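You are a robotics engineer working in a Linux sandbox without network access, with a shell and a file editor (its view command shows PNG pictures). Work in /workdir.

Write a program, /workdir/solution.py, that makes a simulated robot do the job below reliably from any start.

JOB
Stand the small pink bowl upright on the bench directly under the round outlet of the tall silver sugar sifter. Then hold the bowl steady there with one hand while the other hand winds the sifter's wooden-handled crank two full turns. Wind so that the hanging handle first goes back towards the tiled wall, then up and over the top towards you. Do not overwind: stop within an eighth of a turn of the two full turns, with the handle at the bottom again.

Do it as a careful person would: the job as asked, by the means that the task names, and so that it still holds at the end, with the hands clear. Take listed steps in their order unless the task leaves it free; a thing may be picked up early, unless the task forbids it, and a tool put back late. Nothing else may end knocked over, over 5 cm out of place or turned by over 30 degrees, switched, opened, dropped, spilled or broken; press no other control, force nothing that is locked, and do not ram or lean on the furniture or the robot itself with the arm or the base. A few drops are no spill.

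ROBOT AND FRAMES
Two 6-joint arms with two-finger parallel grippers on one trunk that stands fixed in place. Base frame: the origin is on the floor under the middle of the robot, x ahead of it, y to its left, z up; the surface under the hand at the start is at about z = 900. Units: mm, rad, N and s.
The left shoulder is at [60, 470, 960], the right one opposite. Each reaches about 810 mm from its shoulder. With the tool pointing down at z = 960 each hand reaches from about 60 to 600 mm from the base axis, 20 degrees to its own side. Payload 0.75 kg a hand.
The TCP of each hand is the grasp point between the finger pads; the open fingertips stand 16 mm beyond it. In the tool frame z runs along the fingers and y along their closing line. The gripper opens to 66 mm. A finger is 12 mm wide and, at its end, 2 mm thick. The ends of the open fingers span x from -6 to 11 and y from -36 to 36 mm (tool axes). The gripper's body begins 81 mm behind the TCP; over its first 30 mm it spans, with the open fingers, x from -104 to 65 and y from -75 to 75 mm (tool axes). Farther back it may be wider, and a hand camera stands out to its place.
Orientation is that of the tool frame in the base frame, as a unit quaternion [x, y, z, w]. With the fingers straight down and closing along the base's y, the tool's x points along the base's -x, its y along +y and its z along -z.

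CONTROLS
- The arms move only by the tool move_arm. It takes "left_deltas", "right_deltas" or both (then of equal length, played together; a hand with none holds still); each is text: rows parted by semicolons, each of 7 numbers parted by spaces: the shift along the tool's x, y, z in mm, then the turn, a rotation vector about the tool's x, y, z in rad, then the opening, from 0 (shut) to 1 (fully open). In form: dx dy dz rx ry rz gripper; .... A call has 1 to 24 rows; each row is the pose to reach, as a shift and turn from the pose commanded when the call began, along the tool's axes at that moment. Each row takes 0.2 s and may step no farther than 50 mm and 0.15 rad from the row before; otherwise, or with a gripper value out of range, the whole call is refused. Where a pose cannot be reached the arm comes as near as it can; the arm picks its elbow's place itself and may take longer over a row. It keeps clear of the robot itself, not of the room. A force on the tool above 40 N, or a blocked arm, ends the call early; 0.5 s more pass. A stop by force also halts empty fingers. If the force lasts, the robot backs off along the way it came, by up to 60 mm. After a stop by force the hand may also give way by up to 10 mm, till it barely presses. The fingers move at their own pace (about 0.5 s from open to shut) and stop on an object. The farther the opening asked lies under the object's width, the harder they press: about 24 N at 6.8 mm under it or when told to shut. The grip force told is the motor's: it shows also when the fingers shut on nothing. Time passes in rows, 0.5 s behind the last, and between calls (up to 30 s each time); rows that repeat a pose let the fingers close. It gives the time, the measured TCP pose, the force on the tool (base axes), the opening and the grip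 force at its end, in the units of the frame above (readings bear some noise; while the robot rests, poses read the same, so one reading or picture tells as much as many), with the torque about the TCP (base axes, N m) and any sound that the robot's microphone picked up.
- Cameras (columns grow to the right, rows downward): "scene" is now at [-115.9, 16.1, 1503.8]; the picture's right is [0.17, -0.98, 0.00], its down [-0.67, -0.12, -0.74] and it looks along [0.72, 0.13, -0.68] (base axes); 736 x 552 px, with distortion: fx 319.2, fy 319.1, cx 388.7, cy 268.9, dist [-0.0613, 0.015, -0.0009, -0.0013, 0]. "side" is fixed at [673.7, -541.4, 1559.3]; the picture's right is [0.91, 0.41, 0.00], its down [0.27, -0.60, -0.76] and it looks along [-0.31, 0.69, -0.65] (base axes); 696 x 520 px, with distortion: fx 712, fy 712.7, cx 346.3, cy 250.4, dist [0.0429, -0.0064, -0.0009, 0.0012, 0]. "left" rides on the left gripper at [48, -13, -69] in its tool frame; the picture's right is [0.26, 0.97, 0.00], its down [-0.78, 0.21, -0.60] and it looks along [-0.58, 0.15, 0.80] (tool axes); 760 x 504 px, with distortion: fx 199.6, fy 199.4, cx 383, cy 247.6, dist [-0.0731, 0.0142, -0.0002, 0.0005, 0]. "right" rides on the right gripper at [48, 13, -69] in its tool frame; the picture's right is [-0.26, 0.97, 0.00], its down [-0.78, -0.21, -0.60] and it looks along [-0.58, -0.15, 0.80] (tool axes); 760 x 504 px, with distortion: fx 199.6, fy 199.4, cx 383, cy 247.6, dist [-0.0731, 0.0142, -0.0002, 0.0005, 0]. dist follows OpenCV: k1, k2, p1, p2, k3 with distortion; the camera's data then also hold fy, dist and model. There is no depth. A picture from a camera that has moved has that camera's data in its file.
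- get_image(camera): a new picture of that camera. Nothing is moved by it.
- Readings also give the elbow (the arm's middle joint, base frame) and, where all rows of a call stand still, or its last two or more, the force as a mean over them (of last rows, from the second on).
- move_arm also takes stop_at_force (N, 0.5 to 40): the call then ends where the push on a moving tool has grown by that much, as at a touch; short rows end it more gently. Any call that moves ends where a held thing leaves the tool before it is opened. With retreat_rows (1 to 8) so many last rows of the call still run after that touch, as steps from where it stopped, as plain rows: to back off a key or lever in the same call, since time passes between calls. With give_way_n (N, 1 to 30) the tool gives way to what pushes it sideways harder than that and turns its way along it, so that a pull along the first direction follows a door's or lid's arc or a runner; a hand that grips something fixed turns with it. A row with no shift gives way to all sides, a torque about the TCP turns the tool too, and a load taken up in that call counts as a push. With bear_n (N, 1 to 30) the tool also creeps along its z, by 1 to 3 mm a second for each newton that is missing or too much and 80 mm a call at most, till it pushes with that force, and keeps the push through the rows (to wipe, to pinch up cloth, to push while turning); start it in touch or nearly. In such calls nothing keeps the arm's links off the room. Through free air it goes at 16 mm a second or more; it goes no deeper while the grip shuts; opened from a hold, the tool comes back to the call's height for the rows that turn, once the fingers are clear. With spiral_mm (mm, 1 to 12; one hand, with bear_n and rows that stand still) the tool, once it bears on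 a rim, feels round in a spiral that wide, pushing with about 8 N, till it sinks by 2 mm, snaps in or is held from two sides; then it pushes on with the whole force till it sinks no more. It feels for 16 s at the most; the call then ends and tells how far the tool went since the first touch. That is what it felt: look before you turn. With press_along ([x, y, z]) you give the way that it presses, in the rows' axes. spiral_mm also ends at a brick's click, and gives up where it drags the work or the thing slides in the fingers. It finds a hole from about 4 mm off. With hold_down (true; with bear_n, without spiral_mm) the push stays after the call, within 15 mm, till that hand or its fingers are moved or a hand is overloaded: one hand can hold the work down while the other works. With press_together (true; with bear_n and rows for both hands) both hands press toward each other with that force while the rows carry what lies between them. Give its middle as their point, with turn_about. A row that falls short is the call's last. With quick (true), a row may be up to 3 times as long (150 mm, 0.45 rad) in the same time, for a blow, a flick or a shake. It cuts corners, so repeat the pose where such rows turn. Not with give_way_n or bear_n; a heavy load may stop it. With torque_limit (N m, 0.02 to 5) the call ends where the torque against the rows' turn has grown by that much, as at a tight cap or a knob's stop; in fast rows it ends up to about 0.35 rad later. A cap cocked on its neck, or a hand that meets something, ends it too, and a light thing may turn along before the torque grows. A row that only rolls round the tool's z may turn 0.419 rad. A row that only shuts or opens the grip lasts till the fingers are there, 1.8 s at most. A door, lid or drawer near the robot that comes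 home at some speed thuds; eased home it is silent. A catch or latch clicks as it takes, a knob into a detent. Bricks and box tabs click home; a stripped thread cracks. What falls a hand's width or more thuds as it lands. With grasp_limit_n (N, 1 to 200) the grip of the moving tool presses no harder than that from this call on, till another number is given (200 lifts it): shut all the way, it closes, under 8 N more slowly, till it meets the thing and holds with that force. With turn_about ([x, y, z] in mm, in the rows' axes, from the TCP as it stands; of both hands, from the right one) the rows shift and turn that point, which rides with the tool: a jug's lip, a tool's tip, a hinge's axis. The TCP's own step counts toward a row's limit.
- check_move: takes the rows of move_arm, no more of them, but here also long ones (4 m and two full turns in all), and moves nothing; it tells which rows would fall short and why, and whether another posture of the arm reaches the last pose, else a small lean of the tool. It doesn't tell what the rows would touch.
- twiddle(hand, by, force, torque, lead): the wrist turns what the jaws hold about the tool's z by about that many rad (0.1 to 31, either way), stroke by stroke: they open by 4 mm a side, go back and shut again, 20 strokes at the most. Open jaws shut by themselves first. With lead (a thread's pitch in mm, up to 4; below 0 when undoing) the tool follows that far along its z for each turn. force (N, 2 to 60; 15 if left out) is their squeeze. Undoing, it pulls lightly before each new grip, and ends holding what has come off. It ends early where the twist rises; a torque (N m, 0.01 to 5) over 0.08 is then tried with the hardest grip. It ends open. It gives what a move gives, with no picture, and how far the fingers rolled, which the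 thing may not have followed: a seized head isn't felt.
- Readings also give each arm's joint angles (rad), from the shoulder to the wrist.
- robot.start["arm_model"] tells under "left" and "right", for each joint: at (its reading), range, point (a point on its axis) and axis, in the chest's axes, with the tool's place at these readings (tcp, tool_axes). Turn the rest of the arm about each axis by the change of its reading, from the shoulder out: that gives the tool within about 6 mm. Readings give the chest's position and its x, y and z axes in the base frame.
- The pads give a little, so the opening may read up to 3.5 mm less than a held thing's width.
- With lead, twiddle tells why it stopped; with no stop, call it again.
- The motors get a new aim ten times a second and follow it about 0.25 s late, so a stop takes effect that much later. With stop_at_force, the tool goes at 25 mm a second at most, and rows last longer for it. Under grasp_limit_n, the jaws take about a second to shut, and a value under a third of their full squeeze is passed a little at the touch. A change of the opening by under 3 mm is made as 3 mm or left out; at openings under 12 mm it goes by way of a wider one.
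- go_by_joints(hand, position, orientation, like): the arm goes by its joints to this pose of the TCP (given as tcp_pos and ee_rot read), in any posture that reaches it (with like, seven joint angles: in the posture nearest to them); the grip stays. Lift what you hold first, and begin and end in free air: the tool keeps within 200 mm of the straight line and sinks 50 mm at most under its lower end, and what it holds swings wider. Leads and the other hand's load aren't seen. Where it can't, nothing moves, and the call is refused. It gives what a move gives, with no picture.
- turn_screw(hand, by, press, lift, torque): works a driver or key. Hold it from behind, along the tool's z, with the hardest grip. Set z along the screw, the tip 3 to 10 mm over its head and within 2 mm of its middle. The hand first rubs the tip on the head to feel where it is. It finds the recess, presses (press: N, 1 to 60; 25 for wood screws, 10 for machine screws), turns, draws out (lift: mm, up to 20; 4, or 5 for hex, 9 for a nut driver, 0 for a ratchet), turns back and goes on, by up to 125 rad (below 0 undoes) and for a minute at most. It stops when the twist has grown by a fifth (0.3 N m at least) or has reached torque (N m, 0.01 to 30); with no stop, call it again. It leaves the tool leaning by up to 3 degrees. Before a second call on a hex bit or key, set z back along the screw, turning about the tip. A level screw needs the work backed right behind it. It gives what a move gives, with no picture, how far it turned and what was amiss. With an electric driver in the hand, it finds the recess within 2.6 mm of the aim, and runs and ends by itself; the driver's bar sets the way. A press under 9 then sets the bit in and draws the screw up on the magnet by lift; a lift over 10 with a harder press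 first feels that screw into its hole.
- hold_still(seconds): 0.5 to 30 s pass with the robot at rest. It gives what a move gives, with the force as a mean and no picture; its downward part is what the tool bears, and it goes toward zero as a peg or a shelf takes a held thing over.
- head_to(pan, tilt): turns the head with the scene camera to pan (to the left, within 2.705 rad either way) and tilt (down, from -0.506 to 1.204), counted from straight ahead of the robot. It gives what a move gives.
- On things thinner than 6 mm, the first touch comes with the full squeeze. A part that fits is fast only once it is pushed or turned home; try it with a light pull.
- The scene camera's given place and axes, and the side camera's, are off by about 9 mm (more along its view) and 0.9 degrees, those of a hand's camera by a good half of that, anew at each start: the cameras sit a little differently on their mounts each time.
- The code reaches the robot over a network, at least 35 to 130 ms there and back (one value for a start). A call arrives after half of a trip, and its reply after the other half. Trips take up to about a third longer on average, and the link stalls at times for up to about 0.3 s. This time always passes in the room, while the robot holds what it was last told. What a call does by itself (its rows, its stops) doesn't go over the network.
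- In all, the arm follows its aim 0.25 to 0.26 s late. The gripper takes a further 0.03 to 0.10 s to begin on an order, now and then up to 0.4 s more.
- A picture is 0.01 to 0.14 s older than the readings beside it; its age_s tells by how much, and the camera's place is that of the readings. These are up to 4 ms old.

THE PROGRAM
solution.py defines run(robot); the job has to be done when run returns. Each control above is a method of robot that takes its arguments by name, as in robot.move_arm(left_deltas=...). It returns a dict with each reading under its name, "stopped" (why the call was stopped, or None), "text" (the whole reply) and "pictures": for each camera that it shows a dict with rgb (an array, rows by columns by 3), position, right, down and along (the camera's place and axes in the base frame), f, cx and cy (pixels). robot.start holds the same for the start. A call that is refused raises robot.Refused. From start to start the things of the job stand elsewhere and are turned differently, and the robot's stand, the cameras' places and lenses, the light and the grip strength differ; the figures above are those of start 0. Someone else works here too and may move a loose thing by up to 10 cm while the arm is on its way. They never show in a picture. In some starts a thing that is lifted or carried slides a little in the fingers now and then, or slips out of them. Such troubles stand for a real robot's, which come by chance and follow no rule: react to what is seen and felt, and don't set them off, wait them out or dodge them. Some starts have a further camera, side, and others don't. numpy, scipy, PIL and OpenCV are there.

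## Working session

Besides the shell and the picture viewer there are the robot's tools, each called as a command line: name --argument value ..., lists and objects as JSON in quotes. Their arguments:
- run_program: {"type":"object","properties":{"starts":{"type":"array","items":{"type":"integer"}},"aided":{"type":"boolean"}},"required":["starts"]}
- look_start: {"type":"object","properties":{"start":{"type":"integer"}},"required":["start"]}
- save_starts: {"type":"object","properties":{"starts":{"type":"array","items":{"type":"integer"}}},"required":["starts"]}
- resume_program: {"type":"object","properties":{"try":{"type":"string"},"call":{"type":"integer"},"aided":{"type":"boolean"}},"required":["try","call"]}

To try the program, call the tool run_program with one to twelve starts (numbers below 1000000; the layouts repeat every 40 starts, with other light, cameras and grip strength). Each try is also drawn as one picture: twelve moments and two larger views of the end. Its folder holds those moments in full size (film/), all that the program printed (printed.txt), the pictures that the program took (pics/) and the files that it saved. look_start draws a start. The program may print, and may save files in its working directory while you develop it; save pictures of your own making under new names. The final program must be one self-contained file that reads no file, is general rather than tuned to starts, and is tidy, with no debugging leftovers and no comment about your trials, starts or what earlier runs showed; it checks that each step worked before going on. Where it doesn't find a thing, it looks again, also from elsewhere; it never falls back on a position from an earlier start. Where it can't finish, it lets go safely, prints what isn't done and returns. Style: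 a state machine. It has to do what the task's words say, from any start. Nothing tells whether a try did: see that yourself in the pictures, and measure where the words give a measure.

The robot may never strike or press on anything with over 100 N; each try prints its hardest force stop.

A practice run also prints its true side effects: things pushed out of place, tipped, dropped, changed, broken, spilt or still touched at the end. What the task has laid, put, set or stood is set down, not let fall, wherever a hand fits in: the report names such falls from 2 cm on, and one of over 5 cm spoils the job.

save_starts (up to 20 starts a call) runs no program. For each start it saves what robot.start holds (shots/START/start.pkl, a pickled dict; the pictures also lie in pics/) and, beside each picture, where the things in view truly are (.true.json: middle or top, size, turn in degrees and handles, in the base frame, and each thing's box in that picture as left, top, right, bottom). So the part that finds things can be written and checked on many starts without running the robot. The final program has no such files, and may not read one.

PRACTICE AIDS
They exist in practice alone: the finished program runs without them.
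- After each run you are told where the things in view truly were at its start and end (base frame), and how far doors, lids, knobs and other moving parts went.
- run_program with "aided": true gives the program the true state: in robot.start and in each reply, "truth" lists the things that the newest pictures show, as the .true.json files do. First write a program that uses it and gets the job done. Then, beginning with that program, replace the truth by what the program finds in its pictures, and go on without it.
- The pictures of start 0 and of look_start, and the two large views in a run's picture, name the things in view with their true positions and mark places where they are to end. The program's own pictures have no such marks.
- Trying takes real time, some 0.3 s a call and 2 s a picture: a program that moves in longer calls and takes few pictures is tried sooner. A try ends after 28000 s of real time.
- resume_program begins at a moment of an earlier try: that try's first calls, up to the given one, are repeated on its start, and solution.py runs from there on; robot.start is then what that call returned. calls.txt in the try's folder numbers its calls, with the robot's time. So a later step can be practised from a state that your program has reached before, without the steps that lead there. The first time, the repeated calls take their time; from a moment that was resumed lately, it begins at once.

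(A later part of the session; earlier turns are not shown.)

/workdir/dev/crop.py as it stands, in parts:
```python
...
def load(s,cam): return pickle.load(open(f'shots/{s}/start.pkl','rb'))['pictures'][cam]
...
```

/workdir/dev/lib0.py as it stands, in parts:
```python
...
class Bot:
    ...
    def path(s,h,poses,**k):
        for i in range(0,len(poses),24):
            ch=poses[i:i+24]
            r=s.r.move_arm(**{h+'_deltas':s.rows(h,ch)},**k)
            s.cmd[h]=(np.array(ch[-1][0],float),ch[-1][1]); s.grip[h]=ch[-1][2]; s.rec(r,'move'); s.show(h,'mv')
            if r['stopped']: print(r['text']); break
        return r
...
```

resume_program --try "008_start5" --call 43 --aided true

```text
start 5: the program ran to its end; ended at 57 s after 13 calls; force stops 1, the hardest at 40 N; side effects: pink bowl is still touched; sifter crank is still touched; picture: runs/013_start5/film.png
truly, at the start (base frame, mm): small bowl middle [491.0, 74.0, 928.0], turned -132.0 degrees; sugar sifter stand top [590.0, 20.0, 900.0], turned 180.0 degrees; sugar sifter crank middle [590.0, -65.0, 1033.0], turned to 0.0 degrees (shut 0.0, open 360.0); plum pastry middle [369.0, 210.0, 915.0]; egg wash bowl middle [390.0, -200.0, 920.0], turned 180.0 degrees; chilled pie in its tin middle [512.0, -200.0, 915.0], turned 180.0 degrees; poppy seed mill crank middle [590.0, 345.0, 1033.0], turned to 0.0 degrees (shut 0.0, open 360.0)
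truly, at the end (base frame, mm): small bowl middle [598.0, 17.0, 935.0], turned -115.0 degrees; sugar sifter stand top [590.0, 20.0, 900.0], turned 180.0 degrees; sugar sifter crank middle [590.0, -65.0, 1033.0], turned to -0.0 degrees (shut 0.0, open 360.0); chilled pie in its tin middle [512.0, -200.0, 915.0], turned 180.0 degrees; glazing brush middle [685.0, -210.0, 906.0], turned -90.0 degrees; egg wash bowl middle [390.0, -200.0, 920.0], turned 180.0 degrees; plum pastry middle [369.0, 210.0, 915.0]; poppy seed mill crank middle [590.0, 345.0, 1033.0], turned to 0.0 degrees (shut 0.0, open 360.0); dough ball middle [710.0, -380.0, 919.0]; small steel bowl middle [590.0, 430.0, 930.0], turned 180.0 degrees; rolling pin middle [530.0, -500.0, 928.0], turned -90.0 degrees
truly, parts that move: sugar sifter crank turns from 0 (shut) to 360 (open) degrees: 0 at the start, -0.1 to 0 on the way, -0 at the end; poppy seed mill crank turns from 0 (shut) to 360 (open) degrees: 0 at the start, 0 to 0 on the way, 0 at the end; nozzle drawer slides from 0 (shut) to 370 (open) mm: 0 at the start, 0 to 0 on the way, 0 at the end
[0, -35, -5, 0, -7, 0] moved [0. 0. 0.] lag [-35.  -5.  -7.] f [ 4.  3. -5.] tau [-3.1 -1.  -0.6] [ 590.5  -85.6 1016.5] 30.0
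[0, -45, -5, 0, -7, 0] moved [0. 0. 0.] lag [-45.  -5.  -7.] f [ 8.  8. -8.] tau [-5.2 -1.  -1. ] [ 590.5  -85.6 1016.4] 30.0
[0, -55, -5, 0, -7, 0] moved [-4.  0.  0.] lag [-51.  -5.  -7.] f [  6.   5. -10.] tau [-6.3 -2.6 -1.4] [ 590.2  -85.3 1019.2] 30.2
[0, -65, -5, 0, -7, 0] moved [-6.  0.  2.] lag [-59.  -5.  -9.] f [  8.   8. -10.] tau [-7.2 -2.5 -1.8] [ 590.2  -85.3 1019.5] 30.5
[0, -75, -5, 0, -7, 0] moved [-6.  0.  2.] lag [-69.  -5.  -9.] f [ 16.  14. -12.] tau [-9.1 -1.7 -2.2] [ 590.2  -85.6 1019.9] 31.1
[0, -85, -10, 0, -7, 0] moved [-7.  0.  5.] lag [-78. -10. -12.] f [ 11.  10. -17.] tau [-11.7  -4.8  -2.9] [ 590.1  -85.6 1020.1] 31.4
[0, -95, -10, 0, -7, 0] moved [-7.  0.  5.] lag [-88. -10. -12.] f [ 17.  13. -19.] tau [-13.3  -4.5  -3.2] [ 590.1  -85.6 1020.2] 31.5
[0, -105, -15, 0, -7, 0] moved [-7.  0.  5.] lag [-98. -15. -12.] f [ 16.  14. -20.] tau [-14.5  -5.6  -4.1] [ 590.1  -85.7 1020.2] 31.5
[0, -120, -15, 0, -7, 0] moved [-7.  0.  5.] lag [-113.  -15.  -12.] f [ 21.  18. -24.] tau [-17.7  -6.4  -4.8] [ 590.2  -85.7 1020.2] 31.5
   STOP call 55 stopped in row 2 (right hand): the force on the tool passed its limit at 40 N (the readings are from after the stop); the commanded pose is now the me
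[0, -135, -20, 0, -7, 0] moved [-7.  0.  7.] lag [-128.  -20.  -14.] f [-2. -1. -0.] tau [ 0.3 -0.1  0.3] [ 589.9  -85.4 1020. ] 31.3
-0.0
```

```bash
cd /workdir && cat runs/013_start5/printed.txt
```

```text
[0, -35, -5, 0, -7, 0] moved [0. 0. 0.] lag [-35.  -5.  -7.] f [ 4.  3. -5.] tau [-3.1 -1.  -0.6] [ 590.5  -85.6 1016.5] 30.0
[0, -45, -5, 0, -7, 0] moved [0. 0. 0.] lag [-45.  -5.  -7.] f [ 8.  8. -8.] tau [-5.2 -1.  -1. ] [ 590.5  -85.6 1016.4] 30.0
[0, -55, -5, 0, -7, 0] moved [-4.  0.  0.] lag [-51.  -5.  -7.] f [  6.   5. -10.] tau [-6.3 -2.6 -1.4] [ 590.2  -85.3 1019.2] 30.2
[0, -65, -5, 0, -7, 0] moved [-6.  0.  2.] lag [-59.  -5.  -9.] f [  8.   8. -10.] tau [-7.2 -2.5 -1.8] [ 590.2  -85.3 1019.5] 30.5
[0, -75, -5, 0, -7, 0] moved [-6.  0.  2.] lag [-69.  -5.  -9.] f [ 16.  14. -12.] tau [-9.1 -1.7 -2.2] [ 590.2  -85.6 1019.9] 31.1
[0, -85, -10, 0, -7, 0] moved [-7.  0.  5.] lag [-78. -10. -12.] f [ 11.  10. -17.] tau [-11.7  -4.8  -2.9] [ 590.1  -85.6 1020.1] 31.4
[0, -95, -10, 0, -7, 0] moved [-7.  0.  5.] lag [-88. -10. -12.] f [ 17.  13. -19.] tau [-13.3  -4.5  -3.2] [ 590.1  -85.6 1020.2] 31.5
[0, -105, -15, 0, -7, 0] moved [-7.  0.  5.] lag [-98. -15. -12.] f [ 16.  14. -20.] tau [-14.5  -5.6  -4.1] [ 590.1  -85.7 1020.2] 31.5
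[0, -120, -15, 0, -7, 0] moved [-7.  0.  5.] lag [-113.  -15.  -12.] f [ 21.  18. -24.] tau [-17.7  -6.4  -4.8] [ 590.2  -85.7 1020.2] 31.5
   STOP call 55 stopped in row 2 (right hand): the force on the tool passed its limit at 40 N (the readings are from after the stop); the commanded pose is now the me
[0, -135, -20, 0, -7, 0] moved [-7.  0.  7.] lag [-128.  -20.  -14.] f [-2. -1. -0.] tau [ 0.3 -0.1  0.3] [ 589.9  -85.4 1020. ] 31.3
-0.0
```

```bash
cd /workdir && python - <<'E'
import cv2,numpy as np,json,sys
sys.path.insert(0,'dev')
P='runs/008_start5/pics/'
ims=[]
for n,c in (('023',(491,74,930)),('026',(491,74,930)),('033',(534,51,930)),('039',(597,17,930))):
    im=cv2.imread(P+n+'_side.png'); j=json.load(open(P+n+'_side.json'))
    d=np.array(c)-j['position']; u=int(j['cx']+j['f']*(d@j['right'])/(d@j['along'])); v=int(j['cy']+j['f']*(d@j['down'])/(d@j['along']))
    ims.append(cv2.resize(im[v-80:v+60,u-80:u+60],(476,476),interpolation=cv2.INTER_CUBIC))
l=[cv2.resize(cv2.imread(P+n+'_left.png')[40:400,200:560],(476,476),interpolation=cv2.INTER_CUBIC) for n in ('016','022','025','038')]
o=np.vstack([np.hstack(ims),np.hstack(l)]); cv2.imwrite('/tmp/a.png',(255*(o/255.)**0.7).astype('uint8'))
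E
```

```text
(no output)
```

View /tmp/a.png

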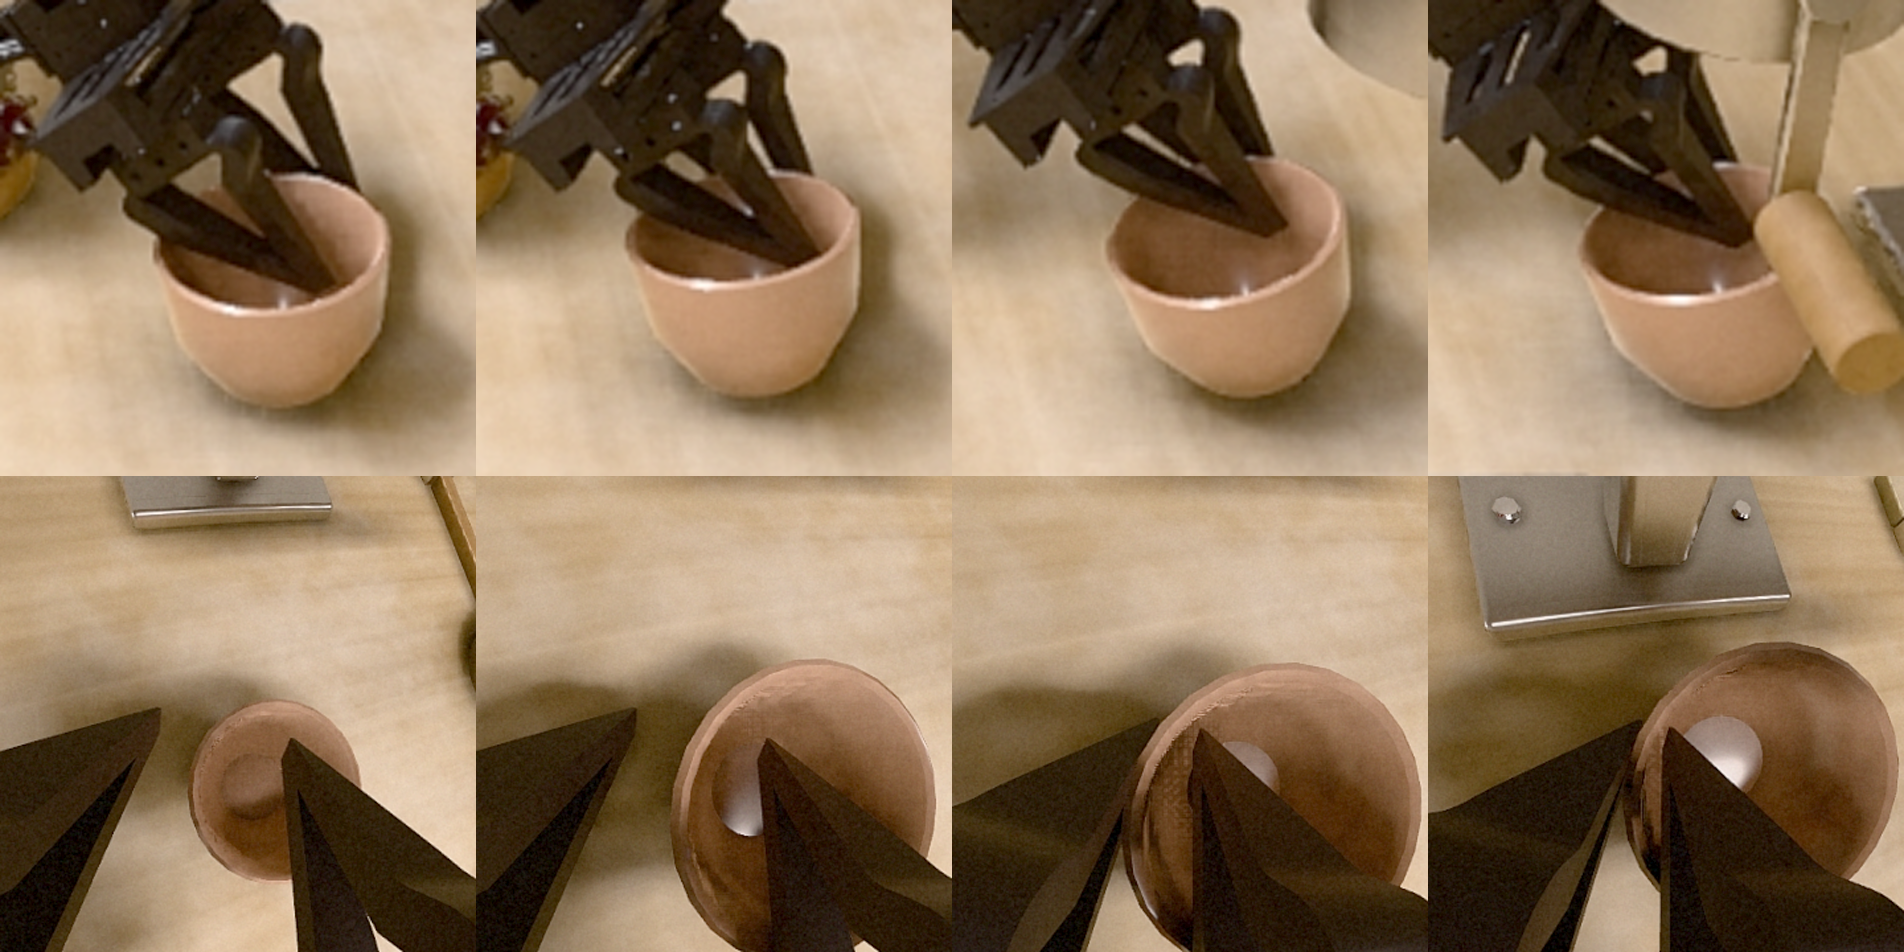

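```bash
cd /workdir; ls; ls dev runs; cat dev/core.py
```

```text
dev
pics
runs
shots
solution.py
start0
dev:
core.py
crop.py
e1.py
e2.py
e3.py
e4.py
e5.py
fitw.py
id1.py
id2.py
kin.py
lag.py
lg.py
lib0.py
m1.png
m2.png
mont.py
ov.py
shape.py
spy.py
summ.py
tile.py
tri.py
wind0.py

runs:
003_start5
004_start5
005_start12
005_start24
005_start37
005_start52
006_start12
006_start24
006_start37
007_start5
008_start5
009_start5
010_start5
011_start5
012_start5
013_start5
import cv2
import numpy as np
from scipy.spatial.transform import Rotation, Slerp

UP = np.array([0.0, 0.0, 1.0])
LEFT = np.array([0.0, 1.0, 0.0])
FULL_GAP = 66.0


def unit(v):
    return np.asarray(v, float) / np.linalg.norm(v)


def turn(rotvec):
    return cv2.Rodrigues(np.asarray(rotvec, float))[0]


def rotvec(matrix):
    return Rotation.from_matrix(matrix).as_rotvec()


def tool_frame(along, closing):
    """Tool axes as columns, for fingers that point `along` and shut on `closing`."""
    z = unit(along)
    y = unit(closing - z * (closing @ z))
    return np.column_stack([np.cross(y, z), y, z])


def heading(azimuth, dip=0.0):
    """Unit vector at an azimuth, dipping below the level (degrees)."""
    a, d = np.radians([azimuth, dip])
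    return np.array([np.cos(a) * np.cos(d), np.sin(a) * np.cos(d), -np.sin(d)])


class Arm:
    """One arm: kinematics, and moves that allow for its sag and friction."""

    JOINTS = [0, 1, 3, 4, 5, 6]
    # Per joint: yield (rad / N m), sag (rad / N m of weight), friction (rad, rad / N m).
    YIELD = 1 / np.array([180.0, 160.0, 220.0, 60.0, 80.0, 30.0])
    SAG = np.array([0, 2.7, 1.3, 0, 5.0, 0]) / 1000
    DRAG = np.array([2.5, 12.0, 9.5, 0, 5.0, 0]) / 1000
    LOAD_DRAG = np.array([0.85, 0.85, 0, 0, 0, 0]) / 1000

    def __init__(self, rig, side):
        self.rig, self.side = rig, side
        model, chest = rig.robot.start["arm_model"][side], np.array(rig.now["chest position"])
        self.home = np.array(model["at"])[self.JOINTS]
        self.limits = np.array(model["range"])[self.JOINTS]
        self.points = np.array(model["point"])[self.JOINTS] + chest
        self.axes = np.array([unit(model["axis"][j]) for j in self.JOINTS])
        self.tcp = np.array(model["tcp"]) + chest
        self.tool = Rotation.from_matrix(np.array(model["tool_axes"]).T).as_matrix()
        self.shoulder = self.points[1]
        upper, fore = self.points[2] - self.points[1], self.points[4] - self.points[2]
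        self.wrist_reach = np.linalg.norm(upper) + np.linalg.norm(fore)
        self.hand_length = np.linalg.norm(self.tcp - self.points[4])
        self.reach = self.wrist_reach + self.hand_length
        self.straight = self.home[2] - np.arccos(unit(upper) @ unit(fore))
        self.opening = self.gap / FULL_GAP
        self.resync()

    @property
    def position(self):
        return np.array(self.rig.now[self.side + "_tcp_pos"])

    @property
    def frame(self):
        return Rotation.from_quat(self.rig.now[self.side + "_ee_rot"]).as_matrix()

    @property
    def angles(self):
        return np.array(self.rig.now[self.side + "_joint angles"])[self.JOINTS]

    @property
    def gap(self):
        return self.rig.now[self.side + "_finger_gap"]

    def resync(self):
        """Take the measured pose as the commanded one, as the robot does after a stop."""
        self.sent = (self.position, self.frame)
        self.goal = self.angles
        self.way = np.zeros(6)
        self.trim = np.zeros(3)

    def anchor(self):
        """In free air: command the present pose outright, so that the command is known."""
        pose = self.aim(self.goal, np.zeros(3))
        try:
            self.rig.call("go_by_joints", hand=self.side, position=pose[0].tolist(),
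                          orientation=Rotation.from_matrix(pose[1]).as_quat().tolist(),
                          like=list(self.rig.now[self.side + "_joint angles"]))
            self.sent = pose
        except self.rig.robot.Refused:
            pass

    def forward(self, q):
        """TCP, tool axes, Jacobian and joint places at the angles q."""
        r, t, points, axes = np.eye(3), np.zeros(3), [], []
        for point, axis, angle in zip(self.points, self.axes, q - self.home):
            points.append(r @ point + t)
            axes.append(r @ axis)
            step = turn(axes[-1] * angle)
            r, t = step @ r, step @ (t - points[-1]) + points[-1]
        tcp, points, axes = r @ self.tcp + t, np.array(points), np.array(axes)
        return tcp, r @ self.tool, np.vstack([np.cross(axes, tcp - points).T, axes.T]), points

    def solve(self, position, frame, seed):
        """Elbow-up angles near `seed` for a pose, and by how many mm they miss it."""
        q, weight = np.array(seed, float), np.array([1, 1, 1, 200, 200, 200.0])
        low, high = self.limits[:, 0] + 0.03, self.limits[:, 1] - 0.03
        low[2] = self.straight + 0.04
        for _ in range(50):
            tcp, axes, jacobian, _ = self.forward(q)
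            miss = weight * np.r_[position - tcp, rotvec(frame @ axes.T)]
            jacobian = jacobian * weight[:, None]
            step = np.linalg.solve(jacobian.T @ jacobian + 25 * np.eye(6), jacobian.T @ miss)
            q = np.clip(q + step * min(1.0, 0.3 / (abs(step).max() + 1e-9)), low, high)
            if np.linalg.norm(miss) < 0.05:
                break
        return q, np.linalg.norm(miss)

    def aim(self, q, push):
        """The pose to command so that the arm comes to rest at q, pushing with `push` (N)."""
        tcp, _, jacobian, points = self.forward(q)
        weight = np.zeros(6)
        for last, kg, place in ((1, 0.8, (points[1] + points[2]) / 2),
                                (2, 1.1, (points[2] + points[4]) / 2),
                                (4, 1.1, 0.6 * points[4] + 0.4 * tcp)):
            torque = (np.cross(place - points, UP * kg * 9.81e-3) * jacobian[3:].T).sum(1)
            weight[:last + 1] += torque[:last + 1]
        work = jacobian[:3].T @ push / 1000
        drag = self.DRAG + self.LOAD_DRAG * abs(weight + work)
        return self.forward(q + self.SAG * weight + self.YIELD * work + self.way * drag)[:2]

    def row(self, pose):
        position, frame = self.sent
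        values = [*(frame.T @ (pose[0] - position)), *rotvec(frame.T @ pose[1]), self.opening]
        return " ".join("%.4f" % v for v in values)

    def send(self, poses, **options):
        """Command these poses, one a row. False if the robot stopped on the way."""
        rows, last = [], self.sent
        for pose in poses:
            shift, spin = pose[0] - last[0], rotvec(last[1].T @ pose[1])
            parts = int(max(np.linalg.norm(shift) / 48, np.linalg.norm(spin) / 0.145)) + 1
            rows += [(last[0] + shift * k / parts, last[1] @ turn(spin * k / parts))
                     for k in range(1, parts + 1)]
            last = pose
        for first in range(0, len(rows), 24):
            batch = rows[first:first + 24]
            text = "; ".join(self.row(pose) for pose in batch)
            reply = self.rig.call("move_arm", **{self.side + "_deltas": text}, **options)
            self.sent = batch[-1]
            if reply["stopped"]:
                self.resync()
                return False
        return True

    def follow(self, path, pushes=None, **options):
        """Go through a list of joint angles."""
        poses = []
        for k, q in enumerate(path):
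            self.way = np.where(abs(q - self.goal) > 5e-4, np.sign(q - self.goal), self.way)
            self.goal = q
            poses.append(self.aim(q, np.zeros(3) if pushes is None else pushes[k]))
        return self.send(poses, **options)

    def swing(self, q):
        """Go to the angles q by turning every joint evenly."""
        travel = np.linalg.norm(self.forward(q)[0] - self.forward(self.goal)[0])
        steps = int(max(abs(q - self.goal).max() / 0.11, travel / 30)) + 1
        self.trim = np.zeros(3)
        return self.follow(list(np.linspace(self.goal, q, steps + 1)[1:]))

    def plan(self, poses):
        path, q = [], self.goal
        for position, frame in poses:
            q, _ = self.solve(position, frame, q)
            path.append(q)
        return path

    def line(self, position, frame, stride=20.0, **options):
        """Move the TCP straight to a pose."""
        start, axes = self.forward(self.goal)[:2]
        shift, spin = position + self.trim - start, rotvec(axes.T @ frame)
        steps = int(max(np.linalg.norm(shift) / stride, np.linalg.norm(spin) / 0.1)) + 1
        poses = [(start + shift * k / steps, axes @ turn(spin * k / steps))
                 for k in range(1, steps + 1)]
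        return self.follow(self.plan(poses), **options)

    def settle(self, position, frame, within=2.0, stride=20.0):
        """Move straight to a pose and correct until the readings agree with it."""
        for _ in range(4):
            if not self.line(position, frame, stride):
                return False
            miss = position - self.position
            if np.linalg.norm(miss) < within:
                break
            self.trim = np.clip(self.trim + 0.8 * miss, -15, 15)
        return np.linalg.norm(miss) < 3 * within + 4

    def grip(self, gap, force=None):
        """Open or shut the fingers where the hand is."""
        self.opening = gap / FULL_GAP
        options = {} if force is None else {"grasp_limit_n": force}
        return self.send([self.sent] * 2, **options)


class Rig:
    """The robot with its newest readings."""

    def __init__(self, robot):
        self.robot, self.now = robot, robot.start
        self.left, self.right = Arm(self, "left"), Arm(self, "right")

    def call(self, name, **arguments):
        reply = getattr(self.robot, name)(**arguments)
        self.now = {**self.now, **reply}
        return reply
```

```bash
cd /workdir; cat dev/spy.py; cat dev/wind0.py; cat dev/e4.py; cat dev/e5.py; cat dev/lag.py
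```

```text
import pickle as _pk
np.set_printoptions(precision=1, suppress=True, linewidth=200)
class Spy:
    """development only: records every reply"""
    def __init__(s, robot):
        s.r=robot; s.start=robot.start; s.Refused=robot.Refused; s.log=[('start',{}, {k:v for k,v in robot.start.items() if k!='pictures'})]
    def __getattr__(s, name):
        def f(**k):
            r=getattr(s.r,name)(**k); d={a:b for a,b in r.items() if a!='pictures'}
            d['cams']={c:{a:b for a,b in p.items() if a!='rgb'} for c,p in r.get('pictures',{}).items()}
            s.log.append((name,k,d))
            if r.get('stopped'): print('   STOP call',len(s.log)-1,r['stopped'][:150])
            return r
        return f
    def save(s): _pk.dump(s.log,open('log.pkl','wb'))
def things(r):
    return {a['name']:a for a in r.get('truth',[])}
def resumed(robot, run, call):
    """development only: a Rig at a moment of an earlier try"""
    log=_pk.load(open('/workdir/runs/%s/log.pkl'%run,'rb'))[:call+1]
    now={}
    for n,k,d in log: now.update(d)
    now.update({k:v for k,v in robot.start.items() if v is not None}); spy=Spy(robot); spy.start=now; spy.log=list(log)
    rig=Rig(spy)
    for arm in (rig.left,rig.right):
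        s=arm.side; cur={}
        for n,k,d in log:
            cur.update(d)
            meas=(np.array(cur[s+'_tcp_pos']),Rotation.from_quat(cur[s+'_ee_rot']).as_matrix())
            if n=='start': sent=meas
            elif n=='go_by_joints' and k['hand']==s: sent=(np.array(k['position']),Rotation.from_quat(k['orientation']).as_matrix())
            elif n=='move_arm' and k.get(s+'_deltas'):
                v=np.array(k[s+'_deltas'].split(';')[-1].split(),float); arm.opening=v[6]
                sent=meas if d.get('stopped') else (sent[0]+sent[1]@v[:3],sent[1]@turn(v[3:6]))
        arm.sent=sent
    return spy,rig
def posture(arm, position, q):
    """Waist, shoulder, wrist and roll for a TCP place, with the closing line square to the handle."""
    q, free = np.array(q, float), [0, 1, 4, 5]
    for _ in range(30):
        tcp, axes, jacobian, _ = arm.forward(q)
        rows = np.vstack([jacobian[:3], 200 * np.cross(jacobian[3:].T, axes[:, 1])[:, 1]])[:, free]
        miss = np.r_[position - tcp, -200 * axes[1, 1]]
        step = np.linalg.solve(rows.T @ rows + 9 * np.eye(4), rows.T @ miss)
        q[free] += step * min(1.0, 0.3 / (abs(step).max() + 1e-9))
        q[4] = max(q[4], 0.12)
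        if np.linalg.norm(miss) < 0.05:
            break
    return q
def park(arm, distance, roll, wrist=0.2):
    for elbow in np.arange(1.2, arm.straight + 0.08, -0.01):
        q = np.array([0.6, 0.6, elbow, roll, wrist, 1.57])
        if np.linalg.norm(arm.forward(q)[0] - arm.shoulder) >= distance:
            break
    return q
def rim_pose(bowl, az, dip, flare=6):
    side=heading(az+90); a=heading(az,dip)
    closing=-(side*np.cos(np.radians(flare))-UP*np.sin(np.radians(flare)))
    along=a-closing*(a@closing)
    return bowl+side*38.5+UP*43, tool_frame(along,closing)
def crank_frame(arm,p,k,dip):
    d=p-arm.shoulder; e=np.arctan2(d[2],d[0])-np.radians(dip); c=np.sqrt(1-k*k)
    z=np.array([c*np.cos(e),k,c*np.sin(e)])
    return tool_frame(z,np.cross(z,LEFT))
def run(robot):
    spy=Spy(robot)
    try: job(Rig(spy))
    finally: spy.save()
def job(rig):
    L,R=rig.left,rig.right; T={}
    def pic(c,tag=''):
        T.update(things(rig.call('get_image',camera=c))); b=T.get('small bowl',{})
        print('pic',len(rig.robot.log)-1,c,tag,'bowl',b.get('centre'),b.get('tilt'),'crank',T.get('sugar sifter crank',{}).get('now'),'L',L.position,L.gap,'R',R.position,R.gap)
    T.update(things(rig.now)); S=np.array(T['sugar sifter stand']['top'])
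    L.anchor(); R.anchor(); p=np.array([330,290,1120.]); fr=rim_pose(p,-20,55)[1]
    q,m=L.solve(p,fr,[0.6,-0.3,1.9,-0.4,0.8,-2.6]); print(q*100,m); L.swing(q); print(L.position-p, L.angles*100)
    p=np.array([440,-290,1110.]); q,m=R.solve(p,crank_frame(R,p,0.5,20),[0.5,0,2,0,-0.5,1.57]); print(q*100,m); R.swing(q); print(R.position-p,R.angles*100)
    rig.call('head_to',pan=0.08,tilt=0.65); pic('scene'); pic('left'); pic('right')
    B=np.array(T['small bowl']['centre'])-UP*28
    def az_of(P): d=P-L.shoulder; return np.degrees(np.arctan2(d[1],d[0]))+16
    dip=46
    L.opening=44/66
    p,fr=rim_pose(B,az_of(B),dip)
    L.settle(p+UP*90-heading(az_of(B))*40,fr,4); pic('left','above'); pic('scene')
    B=np.array(T['small bowl']['centre'])-UP*28; p,fr=rim_pose(B,az_of(B),dip)
    L.settle(p+UP*45,fr); pic('left','above2')
    L.settle(p,fr,stride=10); pic('left','at'); pic('side')
    L.grip(0,20); pic('left','gripped'); pic('side')
    L.line(p+UP*12,fr,6); pic('left','lifted')
    d=unit(S-B); M=S-d*min(70,np.linalg.norm(S-B))
    p,fr=rim_pose(M,az_of(S),dip); L.settle(p+UP*10,fr,3,12); pic('left','mid'); pic('side')
    p,fr=rim_pose(S,az_of(S),dip); L.settle(p+UP*6,fr,2,10); pic('left','over'); pic('side')
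    L.line(p-UP*3,fr,4); pic('left','down'); pic('side'); pic('scene'); pic('right')
    C=S+[0,-106,200]; far=C+85*unit((C-R.shoulder)*[1,0,1]); k=unit(far-R.shoulder)[1]
    def at(a): a=np.radians(a); return C+85*np.array([np.sin(a),0,-np.cos(a)])
    def pose(a): return at(a),crank_frame(R,at(a),k,10*max(0,np.cos(np.radians(a))))
    p,fr=pose(0)
    R.settle(p-fr[:,2]*120+UP*25,fr,4); pic('right','far')
    R.settle(p-fr[:,2]*55,fr); pic('right','near')
    R.settle(p,fr,stride=10); pic('right','at'); R.grip(0,20); pic('right','gripped')
    C=R.position+UP*85; th=0; F=4.0
    for it in range(40):
        to=min(th+30,720); aa=np.linspace(th,to,4)[1:]
        tang=[np.array([np.cos(a),0,np.sin(a)]) for a in np.radians(aa)]
        R.goal=R.solve(*pose(th),R.goal)[0]
        R.follow(R.plan([pose(a) for a in aa]),[F*t for t in tang])
        d=R.position-C; a=np.degrees(np.arctan2(d[0],-d[2])); th+=(a-th+180)%360-180
        J=R.forward(R.goal)[2][:3]; ct=((J.T@tang[-1])**2*R.YIELD).sum()/1000
        F=np.clip(F+0.5*np.radians(to-th)*85/(ct+0.5),0,15); rho=np.hypot(d[0],d[2])-85; C=C+0.4*rho*unit(d*[1,0,1])
        print('wind to %.0f got %.0f F %.1f ct %.1f rho %.1f dy %.1f'%(to,th,F,ct,rho,d[1]),'force',rig.now['right_force'],R.gap,R.angles*100)
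        if it%2==1 and it<14: pic('right')
        if th>714: break
    pic('right'); pic('left'); pic('scene')
    p,fr=R.position,R.frame; R.goal=R.angles; R.way*=0; R.line(p,fr); R.grip(56); R.line(p-fr[:,2]*90,fr); pic('right')
    p,fr=L.position,L.frame; L.grip(36); pic('left'); L.line(p+UP*5-fr[:,2]*45,fr,8); L.line(p+UP*45-heading(az_of(S))*130,fr); pic('left'); pic('scene')
def run(robot):
    spy,rig=resumed(robot,'008_start5',43)
    try: job(rig)
    finally: spy.save()
def job(rig):
    R=rig.right
    def crank():
        return things(rig.call('get_image',camera='right')).get('sugar sifter crank',{}).get('now')
    def lead(q,l,n=3):
        qc=q+np.array(l)/1000; ok=R.send([R.forward(qc)[:2]]*n); J=R.forward(R.angles)[2].copy(); J[:3]/=1000
        w=np.r_[rig.now['right_force'],rig.now['right_ft_torque']]
        print(l,'moved',np.round((R.angles-q)*1000)[[1,2,4]],'lag',np.round((qc-R.angles)*1000)[[1,2,4]],'f',np.round(w[:3]),'tau',(-J.T@w)[[1,2,4]],R.position,R.gap); return ok
    R.grip(30); R.grip(30); q=R.angles
    for s,e,w in ((35,5,7),(45,5,7),(55,5,7),(65,5,7),(75,5,7),(85,10,7),(95,10,7),(105,15,7),(120,15,7),(135,20,7),(150,20,7),(165,25,7),(180,25,7)):
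        if not lead(q,[0,-s,-e,0,-w,0]): break
    print(crank())
import pickle,sys,numpy as np
exec(open('/workdir/dev/core.py').read())
np.set_printoptions(precision=1,suppress=True,linewidth=220)
class Fake:
    def __init__(s,st): s.start=st
def lags(run,side='right',a=0,b=10**9):
    log=pickle.load(open(run+'/log.pkl','rb'))
    rig=Rig(Fake(log[0][2])); arm=getattr(rig,side); s=side; out=[]
    for i,(n,k,d) in enumerate(log):
        q0=arm.angles
        rig.now={**rig.now,**d}; meas=(arm.position,arm.frame)
        if n=='start': sent=meas; continue
        elif n=='go_by_joints' and k['hand']==s: sent=(np.array(k['position']),Rotation.from_quat(k['orientation']).as_matrix())
        elif n=='move_arm' and k.get(s+'_deltas'):
            v=np.array(k[s+'_deltas'].split(';')[-1].split(),float)
            sent=meas if d.get('stopped') else (sent[0]+sent[1]@v[:3],sent[1]@turn(v[3:6]))
        else: continue
        if not a<=i<=b: continue
        q=arm.angles; qc,m=arm.solve(*sent,q); qm,_=arm.solve(*meas,q)
        J=arm.forward(q)[2].copy(); J[:3]/=1000
        w=np.r_[rig.now[s+'_force'],rig.now[s+'_ft_torque']]
        out.append((i,q,(qc-qm)*1000,-J.T@w,(q-q0)*1000,d.get('stopped'),w))
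    return out
if __name__=='__main__':
    for i,q,l,t,dq,st,w in lags(sys.argv[1],sys.argv[2],*map(int,sys.argv[3:])):
        print(i,'q',q*100,'lag',l,'tau',t,'moved',np.round(dq),'S' if st else '')
```

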